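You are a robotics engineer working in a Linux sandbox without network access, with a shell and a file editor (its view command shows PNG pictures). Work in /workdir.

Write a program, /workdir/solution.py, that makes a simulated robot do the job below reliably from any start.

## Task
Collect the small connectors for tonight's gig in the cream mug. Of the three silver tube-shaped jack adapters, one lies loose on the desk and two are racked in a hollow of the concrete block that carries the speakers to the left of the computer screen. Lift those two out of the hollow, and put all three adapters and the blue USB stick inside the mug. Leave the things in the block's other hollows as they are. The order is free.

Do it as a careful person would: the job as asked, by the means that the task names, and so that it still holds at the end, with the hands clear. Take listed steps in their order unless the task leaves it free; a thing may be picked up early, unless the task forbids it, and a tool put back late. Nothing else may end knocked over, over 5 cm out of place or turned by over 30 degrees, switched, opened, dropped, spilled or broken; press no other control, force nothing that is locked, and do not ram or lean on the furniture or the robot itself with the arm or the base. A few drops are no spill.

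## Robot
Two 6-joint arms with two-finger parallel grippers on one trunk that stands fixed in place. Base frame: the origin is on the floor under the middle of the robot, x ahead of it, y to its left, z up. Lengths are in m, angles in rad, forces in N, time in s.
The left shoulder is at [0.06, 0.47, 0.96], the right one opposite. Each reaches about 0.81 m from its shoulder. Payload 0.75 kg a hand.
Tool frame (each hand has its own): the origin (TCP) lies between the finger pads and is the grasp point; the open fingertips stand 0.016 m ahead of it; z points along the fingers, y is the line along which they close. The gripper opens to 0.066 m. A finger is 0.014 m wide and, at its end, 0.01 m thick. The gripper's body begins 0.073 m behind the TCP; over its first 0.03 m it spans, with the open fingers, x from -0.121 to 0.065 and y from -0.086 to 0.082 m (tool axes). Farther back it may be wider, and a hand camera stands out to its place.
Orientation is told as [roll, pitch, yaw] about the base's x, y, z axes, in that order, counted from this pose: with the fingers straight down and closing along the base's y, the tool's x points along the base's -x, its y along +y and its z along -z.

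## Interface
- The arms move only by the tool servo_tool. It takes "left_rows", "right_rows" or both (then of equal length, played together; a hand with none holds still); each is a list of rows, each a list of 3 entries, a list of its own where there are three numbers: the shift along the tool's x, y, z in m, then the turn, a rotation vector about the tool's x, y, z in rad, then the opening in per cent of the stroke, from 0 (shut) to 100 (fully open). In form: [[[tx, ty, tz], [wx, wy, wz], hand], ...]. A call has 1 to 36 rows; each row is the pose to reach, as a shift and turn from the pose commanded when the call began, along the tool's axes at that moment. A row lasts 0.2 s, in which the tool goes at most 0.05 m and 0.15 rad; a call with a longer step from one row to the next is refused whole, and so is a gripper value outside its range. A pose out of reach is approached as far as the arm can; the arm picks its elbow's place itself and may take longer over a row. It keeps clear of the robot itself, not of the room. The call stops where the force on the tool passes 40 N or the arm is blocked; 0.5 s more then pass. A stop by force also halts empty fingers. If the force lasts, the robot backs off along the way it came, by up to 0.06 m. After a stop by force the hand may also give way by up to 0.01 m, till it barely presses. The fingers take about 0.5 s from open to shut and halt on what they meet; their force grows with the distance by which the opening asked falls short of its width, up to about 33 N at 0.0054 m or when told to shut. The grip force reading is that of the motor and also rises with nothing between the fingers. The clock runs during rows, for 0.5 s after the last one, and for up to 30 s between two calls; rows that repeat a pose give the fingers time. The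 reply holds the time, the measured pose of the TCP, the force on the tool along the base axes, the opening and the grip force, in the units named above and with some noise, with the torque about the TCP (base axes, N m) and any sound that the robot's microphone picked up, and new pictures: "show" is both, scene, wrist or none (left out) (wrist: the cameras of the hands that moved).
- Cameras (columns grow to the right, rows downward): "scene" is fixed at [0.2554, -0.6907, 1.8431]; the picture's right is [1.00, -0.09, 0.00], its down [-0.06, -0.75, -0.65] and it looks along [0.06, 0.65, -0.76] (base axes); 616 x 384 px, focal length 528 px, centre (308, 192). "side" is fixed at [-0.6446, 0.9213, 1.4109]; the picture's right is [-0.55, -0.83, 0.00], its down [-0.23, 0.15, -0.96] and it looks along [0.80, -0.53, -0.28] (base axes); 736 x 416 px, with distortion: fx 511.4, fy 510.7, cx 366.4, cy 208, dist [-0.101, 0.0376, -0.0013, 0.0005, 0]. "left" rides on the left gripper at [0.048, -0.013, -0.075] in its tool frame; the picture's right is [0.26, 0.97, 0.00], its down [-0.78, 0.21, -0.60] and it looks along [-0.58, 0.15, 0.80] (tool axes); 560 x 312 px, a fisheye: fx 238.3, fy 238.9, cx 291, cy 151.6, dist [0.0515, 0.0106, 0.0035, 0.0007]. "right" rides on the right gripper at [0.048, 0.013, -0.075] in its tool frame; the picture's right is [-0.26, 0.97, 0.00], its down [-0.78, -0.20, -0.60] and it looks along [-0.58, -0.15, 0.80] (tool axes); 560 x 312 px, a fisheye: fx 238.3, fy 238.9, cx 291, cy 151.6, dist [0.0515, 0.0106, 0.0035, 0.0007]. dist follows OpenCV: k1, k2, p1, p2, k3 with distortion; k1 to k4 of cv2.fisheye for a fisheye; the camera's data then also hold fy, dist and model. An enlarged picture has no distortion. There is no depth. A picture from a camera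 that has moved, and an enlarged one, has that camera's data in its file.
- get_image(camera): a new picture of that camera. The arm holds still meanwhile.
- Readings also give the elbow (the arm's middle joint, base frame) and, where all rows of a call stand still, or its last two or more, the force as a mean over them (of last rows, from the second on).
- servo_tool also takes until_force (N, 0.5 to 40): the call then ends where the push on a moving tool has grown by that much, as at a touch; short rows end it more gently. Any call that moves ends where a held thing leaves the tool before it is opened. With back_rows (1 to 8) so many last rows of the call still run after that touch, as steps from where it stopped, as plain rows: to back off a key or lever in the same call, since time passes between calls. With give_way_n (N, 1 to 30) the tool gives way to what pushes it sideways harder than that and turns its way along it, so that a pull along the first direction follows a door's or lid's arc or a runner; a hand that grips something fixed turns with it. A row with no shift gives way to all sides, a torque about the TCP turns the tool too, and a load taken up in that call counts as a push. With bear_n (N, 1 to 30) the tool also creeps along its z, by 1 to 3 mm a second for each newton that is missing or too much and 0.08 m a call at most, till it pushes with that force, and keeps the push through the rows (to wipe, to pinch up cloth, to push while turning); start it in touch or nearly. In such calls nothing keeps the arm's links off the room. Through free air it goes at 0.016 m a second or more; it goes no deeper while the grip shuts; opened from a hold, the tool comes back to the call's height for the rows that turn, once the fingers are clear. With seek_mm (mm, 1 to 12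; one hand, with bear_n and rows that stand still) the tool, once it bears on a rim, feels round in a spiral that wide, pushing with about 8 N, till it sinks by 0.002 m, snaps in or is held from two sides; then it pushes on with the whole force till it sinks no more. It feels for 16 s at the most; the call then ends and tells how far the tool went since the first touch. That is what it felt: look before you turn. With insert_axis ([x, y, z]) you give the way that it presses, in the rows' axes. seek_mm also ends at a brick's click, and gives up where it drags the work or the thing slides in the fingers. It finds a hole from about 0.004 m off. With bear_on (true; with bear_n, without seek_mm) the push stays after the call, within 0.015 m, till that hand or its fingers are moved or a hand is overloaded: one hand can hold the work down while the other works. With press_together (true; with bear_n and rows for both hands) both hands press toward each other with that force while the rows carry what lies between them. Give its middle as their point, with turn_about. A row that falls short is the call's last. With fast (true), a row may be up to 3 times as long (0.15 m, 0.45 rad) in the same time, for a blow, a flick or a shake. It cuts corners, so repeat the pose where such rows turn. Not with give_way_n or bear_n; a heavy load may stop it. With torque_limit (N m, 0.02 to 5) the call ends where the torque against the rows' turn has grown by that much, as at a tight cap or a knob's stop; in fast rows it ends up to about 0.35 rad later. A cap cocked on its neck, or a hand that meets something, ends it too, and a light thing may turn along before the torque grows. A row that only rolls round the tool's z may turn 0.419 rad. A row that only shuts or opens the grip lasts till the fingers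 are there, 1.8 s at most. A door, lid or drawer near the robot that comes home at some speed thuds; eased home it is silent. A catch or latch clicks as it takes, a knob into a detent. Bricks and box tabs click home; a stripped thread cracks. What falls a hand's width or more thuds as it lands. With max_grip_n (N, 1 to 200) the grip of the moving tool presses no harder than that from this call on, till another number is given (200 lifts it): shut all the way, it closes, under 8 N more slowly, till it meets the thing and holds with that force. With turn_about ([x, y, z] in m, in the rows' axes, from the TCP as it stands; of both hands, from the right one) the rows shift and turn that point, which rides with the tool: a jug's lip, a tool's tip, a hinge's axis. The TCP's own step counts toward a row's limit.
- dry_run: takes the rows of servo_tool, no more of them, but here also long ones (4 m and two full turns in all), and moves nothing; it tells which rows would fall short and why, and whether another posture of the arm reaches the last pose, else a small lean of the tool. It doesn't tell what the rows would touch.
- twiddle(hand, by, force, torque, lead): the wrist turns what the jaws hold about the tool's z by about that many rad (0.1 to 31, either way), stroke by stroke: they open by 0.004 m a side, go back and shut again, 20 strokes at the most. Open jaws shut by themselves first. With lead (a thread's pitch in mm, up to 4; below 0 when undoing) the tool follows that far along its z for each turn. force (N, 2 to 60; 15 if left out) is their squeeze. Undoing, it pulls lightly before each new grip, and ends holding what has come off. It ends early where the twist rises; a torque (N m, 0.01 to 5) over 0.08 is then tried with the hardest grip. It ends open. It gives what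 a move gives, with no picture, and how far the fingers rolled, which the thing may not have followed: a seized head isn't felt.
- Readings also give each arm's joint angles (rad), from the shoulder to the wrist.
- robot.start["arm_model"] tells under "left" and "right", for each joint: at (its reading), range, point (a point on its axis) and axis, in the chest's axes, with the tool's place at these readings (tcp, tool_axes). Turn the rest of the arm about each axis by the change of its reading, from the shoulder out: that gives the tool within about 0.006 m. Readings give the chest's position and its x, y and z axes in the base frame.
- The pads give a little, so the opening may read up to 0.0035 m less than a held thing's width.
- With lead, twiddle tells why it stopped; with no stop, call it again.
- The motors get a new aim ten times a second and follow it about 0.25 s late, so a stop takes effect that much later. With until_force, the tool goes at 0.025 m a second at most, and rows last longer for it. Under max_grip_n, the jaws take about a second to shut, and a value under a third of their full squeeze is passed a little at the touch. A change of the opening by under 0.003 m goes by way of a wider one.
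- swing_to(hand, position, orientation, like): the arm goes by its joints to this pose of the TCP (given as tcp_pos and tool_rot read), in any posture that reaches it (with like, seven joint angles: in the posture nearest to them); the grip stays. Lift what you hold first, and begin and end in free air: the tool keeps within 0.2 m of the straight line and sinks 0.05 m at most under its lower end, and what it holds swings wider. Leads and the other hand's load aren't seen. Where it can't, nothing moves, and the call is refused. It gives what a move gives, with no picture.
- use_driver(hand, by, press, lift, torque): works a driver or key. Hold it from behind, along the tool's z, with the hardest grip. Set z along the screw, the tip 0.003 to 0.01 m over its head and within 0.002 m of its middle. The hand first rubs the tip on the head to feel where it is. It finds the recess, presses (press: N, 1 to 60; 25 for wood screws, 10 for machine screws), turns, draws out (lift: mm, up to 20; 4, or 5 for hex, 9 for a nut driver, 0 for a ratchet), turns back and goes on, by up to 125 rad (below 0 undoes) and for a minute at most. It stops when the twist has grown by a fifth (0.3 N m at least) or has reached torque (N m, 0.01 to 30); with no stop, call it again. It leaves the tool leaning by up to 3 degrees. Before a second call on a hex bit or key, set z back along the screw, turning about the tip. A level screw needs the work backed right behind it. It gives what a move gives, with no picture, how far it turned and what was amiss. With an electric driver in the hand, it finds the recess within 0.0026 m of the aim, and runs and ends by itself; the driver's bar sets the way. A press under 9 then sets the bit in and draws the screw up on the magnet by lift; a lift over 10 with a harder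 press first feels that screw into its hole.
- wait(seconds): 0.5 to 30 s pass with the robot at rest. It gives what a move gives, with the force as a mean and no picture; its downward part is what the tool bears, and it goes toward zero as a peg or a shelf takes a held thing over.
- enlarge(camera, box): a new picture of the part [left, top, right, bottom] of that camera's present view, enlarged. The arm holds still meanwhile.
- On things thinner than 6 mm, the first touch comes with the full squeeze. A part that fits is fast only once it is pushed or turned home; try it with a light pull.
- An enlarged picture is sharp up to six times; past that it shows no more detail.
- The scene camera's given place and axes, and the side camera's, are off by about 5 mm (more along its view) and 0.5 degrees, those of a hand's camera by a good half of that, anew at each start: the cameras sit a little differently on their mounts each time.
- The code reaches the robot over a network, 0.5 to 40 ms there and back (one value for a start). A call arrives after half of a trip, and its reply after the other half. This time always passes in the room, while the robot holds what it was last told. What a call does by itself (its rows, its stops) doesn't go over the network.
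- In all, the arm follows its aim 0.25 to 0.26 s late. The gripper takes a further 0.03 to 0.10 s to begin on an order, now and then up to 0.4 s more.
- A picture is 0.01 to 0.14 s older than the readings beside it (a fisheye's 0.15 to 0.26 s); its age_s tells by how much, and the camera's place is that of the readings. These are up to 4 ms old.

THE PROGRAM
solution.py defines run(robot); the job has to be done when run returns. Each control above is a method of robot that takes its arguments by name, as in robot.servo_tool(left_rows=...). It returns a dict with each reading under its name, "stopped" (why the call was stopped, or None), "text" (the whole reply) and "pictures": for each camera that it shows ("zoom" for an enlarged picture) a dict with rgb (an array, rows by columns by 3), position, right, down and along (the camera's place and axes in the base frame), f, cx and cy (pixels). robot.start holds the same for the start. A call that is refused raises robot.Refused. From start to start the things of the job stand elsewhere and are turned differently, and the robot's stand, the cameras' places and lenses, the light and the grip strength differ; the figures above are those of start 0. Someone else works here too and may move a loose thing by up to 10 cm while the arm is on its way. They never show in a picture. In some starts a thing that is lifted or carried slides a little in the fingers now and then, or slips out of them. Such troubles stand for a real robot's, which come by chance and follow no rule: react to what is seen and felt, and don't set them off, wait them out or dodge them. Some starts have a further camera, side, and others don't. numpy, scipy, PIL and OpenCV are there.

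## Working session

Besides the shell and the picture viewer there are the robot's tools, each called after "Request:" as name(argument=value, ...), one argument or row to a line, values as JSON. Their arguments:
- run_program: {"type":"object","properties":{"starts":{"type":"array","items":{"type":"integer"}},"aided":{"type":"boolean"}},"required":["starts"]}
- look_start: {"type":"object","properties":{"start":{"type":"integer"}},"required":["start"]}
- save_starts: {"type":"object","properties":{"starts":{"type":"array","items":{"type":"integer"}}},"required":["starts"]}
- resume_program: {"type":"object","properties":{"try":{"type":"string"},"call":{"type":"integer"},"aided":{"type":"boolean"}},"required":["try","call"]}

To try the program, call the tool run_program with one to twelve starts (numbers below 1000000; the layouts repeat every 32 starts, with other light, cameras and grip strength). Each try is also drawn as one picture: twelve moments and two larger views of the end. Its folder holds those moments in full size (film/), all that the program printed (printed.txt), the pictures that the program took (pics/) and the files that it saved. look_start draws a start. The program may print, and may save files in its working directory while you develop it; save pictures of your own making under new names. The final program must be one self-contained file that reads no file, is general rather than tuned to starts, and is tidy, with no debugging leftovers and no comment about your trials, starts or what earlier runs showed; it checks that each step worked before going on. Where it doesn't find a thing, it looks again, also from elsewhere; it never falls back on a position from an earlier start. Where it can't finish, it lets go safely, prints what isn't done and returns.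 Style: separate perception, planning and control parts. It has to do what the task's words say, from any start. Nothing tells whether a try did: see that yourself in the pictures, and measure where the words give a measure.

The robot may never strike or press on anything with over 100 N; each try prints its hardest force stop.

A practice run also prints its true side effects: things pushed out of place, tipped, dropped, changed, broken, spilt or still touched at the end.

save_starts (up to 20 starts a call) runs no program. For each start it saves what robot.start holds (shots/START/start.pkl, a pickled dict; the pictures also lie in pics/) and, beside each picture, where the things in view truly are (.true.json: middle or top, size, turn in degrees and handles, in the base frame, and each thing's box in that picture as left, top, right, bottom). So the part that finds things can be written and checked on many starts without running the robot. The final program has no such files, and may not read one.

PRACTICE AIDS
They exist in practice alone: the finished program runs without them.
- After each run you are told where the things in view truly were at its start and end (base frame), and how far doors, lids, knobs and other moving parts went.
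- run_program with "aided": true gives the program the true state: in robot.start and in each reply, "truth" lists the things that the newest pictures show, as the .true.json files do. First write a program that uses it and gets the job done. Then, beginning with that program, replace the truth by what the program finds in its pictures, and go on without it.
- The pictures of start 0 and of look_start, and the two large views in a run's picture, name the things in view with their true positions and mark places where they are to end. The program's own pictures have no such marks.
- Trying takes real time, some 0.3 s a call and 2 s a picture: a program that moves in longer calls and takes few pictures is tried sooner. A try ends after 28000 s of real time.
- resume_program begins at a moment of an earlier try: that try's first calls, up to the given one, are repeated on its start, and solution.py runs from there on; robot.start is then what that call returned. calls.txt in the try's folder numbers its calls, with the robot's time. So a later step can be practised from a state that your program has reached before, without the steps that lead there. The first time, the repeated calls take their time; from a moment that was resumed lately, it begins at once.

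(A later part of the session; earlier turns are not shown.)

```bash
cd /workdir; ls; wc -l src/*.py; cat mk.sh; cat dev/trace.py
```

```text
dev
mk.sh
mont.py
pics
runs
shots
solution.py
src
start0
summ.py
tmp
  307 src/10_geometry.py
  172 src/20_camera.py
  100 src/25_block.py
  195 src/30_desk.py
  387 src/40_planning.py
  203 src/50_control.py
  416 src/60_job.py
 1780 total
#!/bin/sh
# mk.sh [dev files...]: build solution.py
cd /workdir; cat src/*.py "$@" > solution.py; python3 -c "import solution" && rm -rf __pycache__


import pickle,time as _time
np.set_printoptions(precision=3,suppress=True,linewidth=170)
def six(T): return np.r_[T[:3,3]*1e3,turn_vector(T[:3,:3])/DEG].round(1)
LOG=[]; CAP=480
def say(*a): LOG.append(('%d '%len(SPY.log))+' '.join(map(str,a)))
class Spy:
    def __init__(s,robot):
        s.r=robot; s.start=robot.start; s.Refused=robot.Refused; s.pics=[]; s.log=[]; s.rd=robot.start; s.now=robot.start.get('truth',[])
    def __getattr__(s,name):
        f=getattr(s.r,name)
        def g(**k):
            if len(s.log)>CAP: raise SystemExit('cap')
            r=f(**k); rest={a:b for a,b in r.items() if a not in('pictures','text')}
            if 'truth' in rest: s.now=rest['truth']=[t for t in rest['truth'] if t['name'] in('jack adapter','usb stick','mug')]
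            s.log.append((name,rest))
            if "left_tcp_pos" in rest: s.rd=rest
            if r.get('stopped'): say('STOP',r['stopped'],r['text'][:0])
            if 'sound' in r['text'] or 'hear' in r['text']: say('SOUND',[l for l in r['text'].split('\n') if 'sound' in l or 'hear' in l])
            for c,p in (r.get('pictures') or {}).items():
                s.pics.append(dict(p,rgb=cv2.imencode('.png',np.asarray(p['rgb']))[1],call=len(s.log),truth=s.now,hand=JOB.arm.tool,opening=JOB.arm.opening,mount=JOB.eyes.mount,
                   held=JOB.arm.held and (JOB.arm.held.shape.blue,JOB.arm.held.pose),block=JOB.room and JOB.room.block,mug=JOB.room and JOB.room.mug,tag=STACK[-1] if STACK else ''))
            return r
        return g
STACK=[]
def _wrap(name,show):
    f=globals()[name]
    def g(*a,**k):
        t=_time.process_time(); r=f(*a,**k); say(' ',name,'p%d'%(len(SPY.pics)-1),show(r,*a),'%.1fs'%(_time.process_time()-t)); return r
    globals()[name]=g
def mm(p): return (np.asarray(p)*1e3).round(1)
def hd(T):
    z=T[:3,2]; y=T[:3,1]; h=heading_of(np.cross(y,Z)); f=np.array([np.cos(h),np.sin(h),0])
    return 'h%.0f d%.0f l%.0f'%(h/DEG,np.arctan2(-z[2],z@f)/DEG,np.arcsin(y[2])/DEG)
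def truth(): return ' '.join('%s%s y%d t%d'%(t['name'][0],mm(t['centre']).round().astype(int),t['yaw'],t['tilt']) for t in SPY.now if t['name'] in('jack adapter','usb stick','mug'))
_wrap('find_mount',lambda r,*a:(six(r[0]),round(r[1],2)))
_wrap('find_block',lambda r,*a:(six(r[0]) if r[0] is not None else None,round(r[1],2)))
_wrap('find_mug',lambda r,*a:(mm(r[0][:3,3]) if r[0] is not None else None,round(float(r[1]),2)))
_wrap('with_handle',lambda r,*a:'%.0f'%(heading_of(r[:3,0])/DEG))
_wrap('find_barrel_faces',lambda r,*a:' '.join('%.2f%s'%(m,mm(p)) for m,p in r)+' '+truth())
_wrap('find_again',lambda r,*a:'%.2f%s h%.0f'%(r[0],mm(r[1].middle()),heading_of(r[1].pose[:3,0])/DEG) if r[1] else None)
_fc=find_connectors
_wrap('find_connectors',lambda r,*a:' '.join('%.2f%s h%.0f'%(m,mm(c.middle()),heading_of(c.pose[:3,0])/DEG) for m,c in r if m>.15))
_wrap('plan_desk_grasp',lambda r,*a:'%s tip %s op %.0f gap %.0f'%(hd(r.tool),mm(place(r.tool,TIP)),r.opening*1e3,r.gap*1e3))
_wrap('plan_barrel_grasp',lambda r,*a:r and '%s heel %s op %.0f gap %.1f'%(hd(r.tool),mm(place(r.tool,HEEL)),r.opening*1e3,r.gap*1e3))
_wrap('plan_hook_stroke',lambda r,room,held,*a:r and [(hd(T),mm(place(T,held.at(.046)))) for T in r])
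_wrap('plan_release',lambda r,room,hand,held,*a:'%s mid %s'%(hd(r),mm(place(r,held.middle()))))
_fc2=find_connectors
def find_connectors(*a,**k): return (_fc if len(a)>5 else _fc2)(*a,**k)
def _method(cls,name,show=None):
    f=getattr(cls,name)
    def g(self,*a,**k):
        if not show: say(name,*[x.name for x in a if isinstance(x,Shape)]); STACK.append(name)
        try: r=f(self,*a,**k)
        except Exception as e:
            if not hasattr(e,'said'): e.said=1; say('EXC in',name,repr(e))
            raise
        finally:
            if not show: STACK.pop()
        if show: say(' ',name,'p%d'%(len(SPY.pics)-1),show(self,r,*a))
        return r
    setattr(cls,name,g)
for _n in('calibrate','locate_block','fetch_racked','fetch_loose','deliver','take_barrel','lay_at_edge','pull_forward','search','look_into_hollow','put_down'): _method(Job,_n)
_method(Job,'steer',lambda s,r,T,*a:'heel %s miss %s F %s'%(mm(place(s.in_block_frame(),HEEL)),mm(place(s.in_block_frame(),HEEL)-place(T,HEEL)),np.round(SPY.rd['left_force'])))
_method(Job,'grip',lambda s,r,*a:'op %.1f held %s %s'%(s.arm.opening*1e3,six(s.arm.held.pose),truth()))
_method(Job,'sight_mug',lambda s,r,*a:'mug %s held mid %s %s'%(mm(s.room.mug[:3,3]),mm(place(s.arm.tool,s.arm.held.middle())-s.room.mug[:3,3]),truth()))
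_method(Arm,'touch_down',lambda s,r,*a:'%.1f F %s'%(r*1e3,np.round(SPY.rd['left_force'])))
def run(robot):
    global SPY,JOB
    SPY=Spy(robot); JOB=Job(SPY)
    try: JOB.run()
    finally:
        open('trace.txt','w').write('\n'.join(LOG)+'\n'); pickle.dump(dict(pics=SPY.pics,log=SPY.log),open('data.pkl','wb'))
        print('calls',len(SPY.log),'pics',len(SPY.pics),'cpu',round(_time.process_time()))
```

```bash
cd /workdir; cat src/10_geometry.py src/20_camera.py
```

```text
"""Collect three jack adapters and a USB stick in the mug.

The left arm does the work. Its readings are a few degrees off, so every close
move is steered by the hand camera, against the outline of a known shape.
The parts are: geometry, perception, planning, control and the job itself.
Lengths are in m, angles in rad; a pose is a 4 x 4 matrix.
"""
import contextlib
import dataclasses
import functools
import itertools

import cv2
import numpy as np
from scipy.spatial.transform import Rotation

# =============================================================================
# Geometry: poses, the arm, and the shapes of the hand and of the things
# =============================================================================

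X, Y, Z = np.eye(3)
DEG = np.pi / 180
FINGERS_DOWN = np.diag([-1.0, 1.0, -1.0])


def unit(vector):
    return vector / np.linalg.norm(vector, axis=-1, keepdims=True)


def turn(vector):
    return Rotation.from_rotvec(vector).as_matrix()


def turn_vector(rotation):
    return Rotation.from_matrix(rotation).as_rotvec()


def pose(position=(0, 0, 0), rotation=np.eye(3)):
    matrix = np.eye(4)
    matrix[:3, :3], matrix[:3, 3] = rotation, position
    return matrix


def nudge(change):
    """The pose for six numbers: a shift and a rotation vector."""
    return pose(change[:3], turn(change[3:6]))


def level_pose(position, heading):
    return pose(position, turn(heading * Z))


def inverse(matrix):
    return pose(-matrix[:3, 3] @ matrix[:3, :3], matrix[:3, :3].T)


def place(matrix, points):
    return np.asarray(points) @ matrix[:3, :3].T + matrix[:3, 3]


def shifted(matrix, shift):
    return pose(shift) @ matrix


def heading_of(vector):
    return np.arctan2(vector[1], vector[0])


def pointing(heading, dip, roll=0.0):
    """Tool axes with the fingers along a heading, dipped below the level.

    At roll 0 the fingers close sideways and the camera hangs below them.
    """
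    return turn(heading * Z) @ turn((np.pi / 2 + dip) * Y) @ turn(roll * Z)


def straight_line(start, end, step, angle_step=None, first=False):
    """Poses from just after start, or with first from start itself, up to end."""
    shift, twist = end[:3, 3] - start[:3, 3], turn_vector(start[:3, :3].T @ end[:3, :3])
    count = int(max(np.linalg.norm(shift) / step, np.linalg.norm(twist) / (angle_step or 4 * step))) + 1
    return [pose(start[:3, 3] + share * shift, start[:3, :3] @ turn(share * twist))
            for share in np.linspace(0, 1, count + 1)[0 if first else 1:]]


def lattice(*axes):
    return np.stack(np.meshgrid(*axes, indexing="ij"), -1).reshape(-1, len(axes))


def span(low, high, step):
    return np.linspace(low, high, int(round((high - low) / step)) + 1)


def box_points(low, high, step):
    """Points all over the faces of a box; step is one length, or one for each axis."""
    counts = (np.subtract(high, low) / step).astype(int) + 2
    points = lattice(*map(np.linspace, low, high, counts))
    return points[((points == low) | (points == high)).any(1)]


def corner_distance(*beyond):
    """The signed distance from a solid, given how far a point is beyond each of its faces."""
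    beyond = np.array(np.broadcast_arrays(*beyond))
    return np.linalg.norm(np.maximum(beyond, 0), axis=0) + np.minimum(beyond.max(0), 0)


def box_distance(points, low, high):
    return corner_distance(*np.moveaxis(np.maximum(low - points, points - high), -1, 0))


def circle(radius, height=0.0, count=48):
    angle = np.arange(count) * 2 * np.pi / count
    return np.column_stack([radius * np.cos(angle), radius * np.sin(angle), height + 0 * angle])


# --- the arm -----------------------------------------------------------------

SHOULDER = {"left": np.array([0.06, 0.47, 0.96]), "right": np.array([0.06, -0.47, 0.96])}
UPPER_ARM = np.array([0.0596, 0.0, 0.3])
FOREARM = 0.3
WRIST_TO_TCP = 0.1997
JOINT_LOW = np.array([-3.054, -1.815, 0.035, -3.054, -1.833, -3.054])
JOINT_HIGH = np.array([3.054, 1.222, 3.107, 3.054, 2.199, 3.054])


def arm_points(joints, side="left"):
    """The elbow, the wrist and the tool pose for six joint angles."""
    upper = turn(-joints[0] * Z) @ turn(joints[1] * Y)
    fore = upper @ turn(joints[2] * Y)
    tool = fore @ turn(-joints[3] * Z) @ turn(joints[4] * Y) @ turn(-joints[5] * Z)
    elbow = SHOULDER[side] + upper @ UPPER_ARM
    wrist = elbow + FOREARM * fore[:, 2]
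    return elbow, wrist, pose(wrist + WRIST_TO_TCP * tool[:, 2], tool)


def tool_pose(joints, side="left"):
    return arm_points(joints, side)[2]


def joint_angles(tool, side="left"):
    """The joint angles of the elbow-up posture for a tool pose, or None."""
    wrist = tool[:3, 3] - WRIST_TO_TCP * tool[:3, 2] - SHOULDER[side]
    upper = np.linalg.norm(UPPER_ARM)
    cosine = (wrist @ wrist - upper ** 2 - FOREARM ** 2) / (2 * upper * FOREARM)
    if abs(cosine) > 1:
        return None
    bend, crank = np.arccos(cosine), np.arctan2(UPPER_ARM[0], UPPER_ARM[2])
    lean = (np.arctan2(np.hypot(*wrist[:2]), wrist[2])
            - np.arctan2(FOREARM * np.sin(bend), upper + FOREARM * cosine))
    heading = heading_of(wrist)
    rest = (turn(heading * Z) @ turn((lean + bend) * Y)).T @ tool[:3, :3]
    return np.array([-heading, lean - crank, bend + crank, -np.arctan2(rest[1, 2], rest[0, 2]),
                     np.arccos(np.clip(rest[2, 2], -1, 1)), -np.arctan2(rest[2, 1], -rest[2, 0])])


# --- the hand (tool frame) ---------------------------------------------------

STROKE = 0.066
TIP = np.array([0.0, 0.0, 0.016])           # midway between the fingertips
HEEL = TIP + 0.007 * X                      # the tips' edge on the camera's side
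CAMERA = np.array([0.048, -0.013, -0.075])
FREE_SIGHT = unit(np.array([-0.27, 0.06, 0.96]))    # the middle of what it sees past the fingers
HAND_BODY = np.vstack([
    box_points((-0.022, -0.082, -0.103), (0.022, 0.082, -0.073), 0.02),     # the fingers' rail
    box_points((-0.121, -0.025, -0.135), (-0.03, 0.025, -0.09), 0.02),      # the bracket
    box_points((0.02, -0.028, -0.095), (0.066, 0.002, -0.068), 0.02),       # the camera
    *[circle(0.038, -back, 10) for back in (0.12, 0.15, 0.18, 0.21)]])      # the wrist
FINGER = np.vstack([        # the room that a finger needs, with y counted from its inner face
    box_points((-0.007, 0, -0.016), (0.007, 0.01, 0.016), (0.02, 0.03, 0.003)),
    box_points((-0.0083, 0, -0.021), (0.0083, 0.0163, -0.016), (0.02, 0.03, 0.003)),
    box_points((-0.0183, 0, -0.042), (0.0156, 0.0242, -0.021), (0.02, 0.03, 0.003)),
    box_points((-0.028, 0, -0.073), (0.027, 0.028, -0.042), (0.02, 0.03, 0.016))])


def fingers(opening):
    return np.vstack([(FINGER + opening / 2 * Y) * [1, side, 1] for side in (1, -1)])


def hand_points(opening):
    return np.vstack([fingers(opening), HAND_BODY])


def finger_edge(back, opening, finger, camera_side, outer):
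    """Points on one of the four long edges that a finger shows, so far back from its tip."""
    back = np.asarray(back, float)
    x = 0.0093 + 0.195 * back if camera_side else -0.0007 - 0.365 * back
    y = 0.0003 + 0.442 * back if outer else -0.0002 + 0.098 * back
    return TIP + np.column_stack([x, finger * (opening / 2 + y), -back])


def finger_hull(opening, finger):
    """Points round all that a finger hides."""
    back = span(0, 0.054, 0.003)
    edges = [finger_edge(back, opening, finger, *kind) for kind in itertools.product((True, False), repeat=2)]
    root = lattice((-0.0272, 0.0275), (0.007, 0.017, 0.027), (-0.045, -0.05, -0.055))
    foot = lattice((-0.0237, 0.0183), (0.008, 0.027), (-0.062, -0.071))
    return np.vstack(edges + [(np.vstack([root, foot]) + opening / 2 * Y) * [1, finger, 1]])


# --- the block (its frame: x into the hollows, y to the left, z up; the origin
#     is on the floor of the leftmost hollow, in the middle of its mouth) ------

HOLLOWS = ((0.0, 0.0407), (-0.1082, 0.0425), (-0.2173, 0.0412))     # middle, half width
HOLLOW_HEIGHT = 0.0498
HOLLOW_FILLET = 0.0167
HOLLOW_FLOOR = 0.0008
HOLLOW_ROOM = ((-1, -0.0415, HOLLOW_FLOOR), (1, 0.0415, 0.0486))    # what the leftmost one leaves the fingers
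BLOCK_SIDES = (-0.305, 0.0916)
BLOCK_FOOT, BLOCK_TOP = -0.022, 0.070


def hollow_outline(middle, half_width, step=0.003):
    """The mouth of a hollow, as a closed run of points."""
    corners = []
    for quarter, (left, up) in enumerate(((1, 1), (-1, 1), (-1, -1), (1, -1))):
        angle = np.linspace(quarter, quarter + 1, 12) * np.pi / 2
        centre = np.array([left * (half_width - HOLLOW_FILLET), up * (HOLLOW_HEIGHT / 2 - HOLLOW_FILLET)])
        corners.append(centre + HOLLOW_FILLET * np.column_stack([np.cos(angle), np.sin(angle)]))
    loop = np.vstack(corners + corners[:1])[:49] + [middle, HOLLOW_HEIGHT / 2]
    run = np.r_[0, np.cumsum(np.linalg.norm(np.diff(loop, axis=0), axis=1))]
    at = np.arange(0, run[-1], step)
    return np.column_stack([0 * at, np.interp(at, run, loop[:, 0]), np.interp(at, run, loop[:, 1])])


def in_hollow(points):
    """How far points in the block's frame are inside the nearest hollow's walls."""
    up = np.abs(points[..., 2] - HOLLOW_HEIGHT / 2) - HOLLOW_HEIGHT / 2 + HOLLOW_FILLET
    return np.max([HOLLOW_FILLET - corner_distance(np.abs(points[..., 1] - middle) - half_width + HOLLOW_FILLET, up)
                   for middle, half_width in HOLLOWS], axis=0)


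# --- the workplace (its frame: the block's origin, turned square to the desk) -

BLOCK_SKEW = 28 * DEG
DESK_LEVEL = -0.194
DESK_CORNER = (-0.283, 0.098)       # its front left one
FURNITURE = (       # turn, low corner, high corner
    (BLOCK_SKEW, (0.0, BLOCK_SIDES[0], BLOCK_FOOT), (0.3, BLOCK_SIDES[1], 0.8)),    # block and speakers
    (0.0, (0.0, -1.5, -0.05), (0.5, 0.11, -0.015)),                                 # shelf
    (0.0, (0.0, 0.07, -0.2), (0.5, 0.11, -0.02)),                                   # its side
    (12 * DEG, (-0.085, -0.013, -0.2), (0.02, 0.09, -0.098)),                       # recorder
    (0.0, (-0.085, -1.5, -0.2), (0.2, -0.355, -0.13)),                              # audio interface
    (0.0, (-0.205, -1.5, -0.2), (0.0, -0.52, -0.17)))                               # keyboard


# --- the mug (its frame: x towards the handle, the origin under its middle) ---

MUG_HEIGHT, MUG_RADIUS, MUG_BORE = 0.095, 0.039, 0.0355
HANDLE_BOX = ((0.0, -0.009, 0.018), (0.078, 0.009, 0.088))
HANDLE_LOOP = np.array([(0.05, 0, 0.08), (0.06, 0, 0.078), (0.068, 0, 0.07), (0.072, 0, 0.056), (0.068, 0, 0.042)])


# --- the connectors (frame: x along the thing, z up; the origin is in the
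#     middle of the blunt end) -------------------------------------------------

@dataclasses.dataclass(frozen=True)
class Shape:
    """A thick body with a thin plug."""
    name: str
    length: float
    body_length: float
    width: float
    height: float
    plug_width: float
    grips: tuple        # where along it the fingers may take it, best first
    blue: bool

    def parts(self):
        """The body's and the plug's box."""
        body, plug = np.array([0, self.width, self.height]) / 2, np.array([0, self.plug_width, self.height / 2]) / 2
        return (-body, body + self.body_length * X), (self.body_length * X - plug, plug + self.length * X)

    def points(self):
        return np.vstack([box_points(low, high, 0.02) for low, high in self.parts()])


ADAPTER = Shape("jack adapter", 0.048, 0.018, 0.0125, 0.0113, 0.0064, (0.01,), False)
STICK = Shape("USB stick", 0.052, 0.040, 0.018, 0.009, 0.012, (0.021, 0.012, 0.029), True)
AXIS_HEIGHT = HOLLOW_FLOOR + ADAPTER.height / 2      # of an adapter in the hollow
BARREL_RADIUS, SOCKET_RADIUS = 0.006, 0.0018


@dataclasses.dataclass
class Connector:
    shape: Shape
    pose: np.ndarray

    def points(self):
        return place(self.pose, self.shape.points())

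    def at(self, along):
        return place(self.pose, along * X)

    def middle(self):
        return self.at(self.shape.length / 2)

    def ground(self):
        """The level on which it lies."""
        return self.pose[2, 3] - self.shape.height / 2

    def seen_from(self, frame):
        return Connector(self.shape, inverse(frame) @ self.pose)


def ring(radius, first=0.0, last=2 * np.pi, count=32):
    """Points of a circle round the x axis, counted from the top."""
    angle = np.linspace(first, last, count, endpoint=False) + (last - first) / count / 2
    return radius * np.column_stack([0 * angle, np.sin(angle), np.cos(angle)])


# =============================================================================
# Perception
# =============================================================================

class View:
    """A picture of the hand camera, with the hand's pose, its opening and what it holds."""

    def __init__(self, picture, hand=None, opening=None, mount=np.eye(4), held=None):
        self.rgb = np.asarray(picture["rgb"], np.float32)
        self.smooth = cv2.GaussianBlur(self.rgb, (0, 0), 0.7)
        axes = np.column_stack([picture[name] for name in ("right", "down", "along")])
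        self.camera = pose(picture["position"], axes) @ mount
        self.focal = np.array([picture["f"], picture.get("fy", picture["f"])])
        self.centre = np.array([picture["cx"], picture["cy"]]) - 0.5
        self.model, self.dist = picture.get("model"), picture.get("dist")
        self.size = np.array(self.rgb.shape[1::-1])
        self.hand, self.opening, self.held = hand, opening, held
        self.block = None       # the block's pose as it showed from here

    def pixels(self, points):
        x, y, z = np.moveaxis((points - self.camera[:3, 3]) @ self.camera[:3, :3], -1, 0)
        if self.model == "fisheye":
            radius = np.hypot(x, y) + 1e-12
            angle = np.minimum(np.arctan2(radius, z), 1.5)
            scale = angle * np.polyval(np.r_[self.dist[::-1], 1], angle ** 2) / radius
            a, b = x * scale, y * scale
        else:
            a, b = x / np.maximum(z, 1e-4), y / np.maximum(z, 1e-4)
            if self.model == "radial":
                k1, k2, p1, p2, k3 = self.dist
                r2 = np.minimum(a * a + b * b, 1.5)
                scale = np.polyval([k3, k2, k1, 1], r2)
                a, b = (a * scale + 2 * p1 * a * b + p2 * (r2 + 2 * a * a),
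                        b * scale + 2 * p2 * a * b + p1 * (r2 + 2 * b * b))
        return np.stack([a, b], -1) * self.focal + self.centre

    def colours(self, pixels, image=None):
        flat = pixels.reshape(-1, pixels.shape[-2], 2).astype(np.float32)
        image = self.smooth if image is None else image
        values = [cv2.remap(image, part, None, cv2.INTER_LINEAR, borderMode=cv2.BORDER_REPLICATE)
                  for part in np.array_split(flat, len(flat) // 30000 + 1)]
        return np.concatenate(values).reshape(pixels.shape[:-1] + image.shape[2:])

    def inside(self, pixels):
        fits = ((pixels > 2) & (pixels < self.size - 3)).all(-1)
        if self.model == "fisheye":
            fits &= np.linalg.norm((pixels - self.centre) / self.focal, axis=-1) < 1.12
        return fits

    def finger_mask(self):
        mask = np.zeros(self.rgb.shape[:2], np.uint8)
        parts = [self.held.points()] if self.held else []
        for finger in (1, -1):
            points = finger_hull(self.opening, finger)
            parts += [points[points[:, 2] > -0.04], points[points[:, 2] < -0.03]]
        for part in parts:
            corners = np.clip(self.pixels(place(self.hand, part)), -3e4, 3e4).astype(np.int32)
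            cv2.fillConvexPoly(mask, cv2.convexHull(corners), 255)
        return cv2.dilate(mask, np.ones((5, 5), np.uint8))

    def shows(self, pixels):
        """Which pixels are in the picture and not behind the fingers."""
        return self.inside(pixels) & (self.colours(pixels, self.finger_mask) == 0)


def normals_of(curves):
    tangent = unit(np.concatenate([np.gradient(curve, axis=-2) for curve in curves], -2) + 1e-12)
    return np.stack([tangent[..., 1], -tangent[..., 0]], -1)


def colour_step(before, after):
    """The strength of an edge of any colour, from 0 to 1."""
    change = np.linalg.norm(after - before, axis=-1)
    return change / (change + 12 + 0.1 * np.linalg.norm(after + before, axis=-1))


def rising_step(before, after):
    """The strength of an edge from dark to bright, from 0 to 1."""
    change = np.maximum((after - before).sum(-1), 0)
    return change / (change + 20 + 0.1 * (after + before).sum(-1))


def find_edges(view, curves, reach, step, masked):
    """The strongest edge across each point of the curves: place, normal and weight."""
    points, normals = np.vstack(curves), normals_of(curves)
    offsets = np.arange(-reach - 1, reach + 1.01, 0.25)
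    profile = view.colours(points[:, None] + offsets[:, None] * normals[:, None])
    before, after, offsets = profile[:, :-8], profile[:, 8:], offsets[4:-4]
    strength = step(before, after)
    change = np.linalg.norm(after - before, axis=-1) * (strength > 0)
    peaks = np.zeros_like(change, bool)
    peaks[:, 1:-1] = (change[:, 1:-1] >= change[:, :-2]) & (change[:, 1:-1] > change[:, 2:])
    merit = peaks * strength * (1 - 0.4 * (offsets / reach) ** 2)
    found = points + offsets[merit.argmax(1), None] * normals
    seen = view.shows(found) if masked else view.inside(found)
    return found, normals, np.minimum(merit.max(1) / 0.4, 1) * seen, seen


def fit_outline(views, outline, spread, reaches, step=colour_step, start=None, masked=True):
    """Fit parameters so that outline(view, parameters), curves in pixels, lies on edges.

    spread is how far each parameter is expected to be from zero; reaches are the
    search distances of the rounds, as angles. Gives the parameters and the share of
    the visible outline that lies on an edge.
    """
    spread = np.asarray(spread, float)
    values = np.zeros(len(spread)) if start is None else np.array(start, float)

    def points_at(parameters):
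        return np.vstack([curve for view in views for curve in outline(view, parameters)])

    for reach in reaches:
        parts = [find_edges(view, outline(view, values), max(1.5, reach * view.focal[0]), step, masked)
                 for view in views]
        found, normals, weight, seen = (np.concatenate(column) for column in zip(*parts))
        slack = np.concatenate([np.full(len(part[0]), max(0.5, reach * view.focal[0] / 3))
                                for view, part in zip(views, parts)])
        here = points_at(values)
        miss = ((found - here) * normals).sum(1) / slack
        slope = np.column_stack([((points_at(values + 1e-3 * change) - here) * normals).sum(1) * 1e3 / slack
                                 for change in np.diag(spread)])
        move = np.zeros(len(spread))
        for _ in range(6):
            trust = 0.25 * weight / (1 + (miss - slope @ move) ** 2) ** 2
            move = np.linalg.solve((slope.T * trust) @ slope + np.eye(len(spread)),
                                   slope.T @ (trust * miss) - values / spread)
        values = values + move * spread
    agrees = weight * (np.abs(miss - slope @ move) < 1.5)
    return values, agrees.sum() / max(seen.sum(), 0.25 * len(seen))


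def edge_support(view, curves, gap=1.0, step=colour_step, masked=True):
    """The mean edge strength along curves, which may hold many guesses at once."""
    points, normals = np.concatenate(curves, -2), normals_of(curves)
    seen = view.shows(points) if masked else view.inside(points)
    strength = step(view.colours(points - gap * normals), view.colours(points + gap * normals))
    return (strength * seen).sum(-1) / np.maximum(seen.sum(-1), 0.6 * seen.shape[-1])


# --- the hand camera's mount -------------------------------------------------

def finger_outline(opening):
    """The edges of the fingers that the hand camera sees against the background."""
    curves = []
    for finger in (1, -1):
        curves.append(finger_edge(span(0.002, 0.04, 0.002), opening, finger, True, True))
        if opening > 0.015:
            curves.append(finger_edge(span(0.002, 0.05, 0.002), opening, finger, False, False))
        if opening > 0.03 or finger > 0:
            corners = [finger_edge([0], opening, finger, side, False)[0] for side in (True, False)]
            curves.append(np.linspace(*corners, 8)[1:-1])
    return curves


def find_mount(views):
    """How the hand camera really sits, from the fingers: a correction and its merit."""
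    def outline(view, change):
        undo = view.camera @ inverse(nudge(change)) @ inverse(view.camera)
        play = change[6] * (view.opening - STROKE / 2) / STROKE + change[7]
        return [view.pixels(place(undo @ view.hand, curve)) for curve in finger_outline(view.opening + play)]

    shifts = lattice(*[span(-0.009, 0.009, 0.001)] * 3)
    support = sum(edge_support(view, [view.pixels(place(view.hand, curve) - (shifts @ view.camera[:3, :3].T)[:, None])
                                      for curve in finger_outline(view.opening)], 0.006 * view.focal[0], masked=False)
                  for view in views)
    best = shifts[np.argmax(support)]
    change, merit = fit_outline(views, outline, [0.004] * 3 + [0.005] * 3 + [0.0005] * 2,
                                (0.02, 0.012, 0.012, 0.008, 0.006, 0.006), start=np.r_[best, np.zeros(5)], masked=False)
    return nudge(change), merit
```

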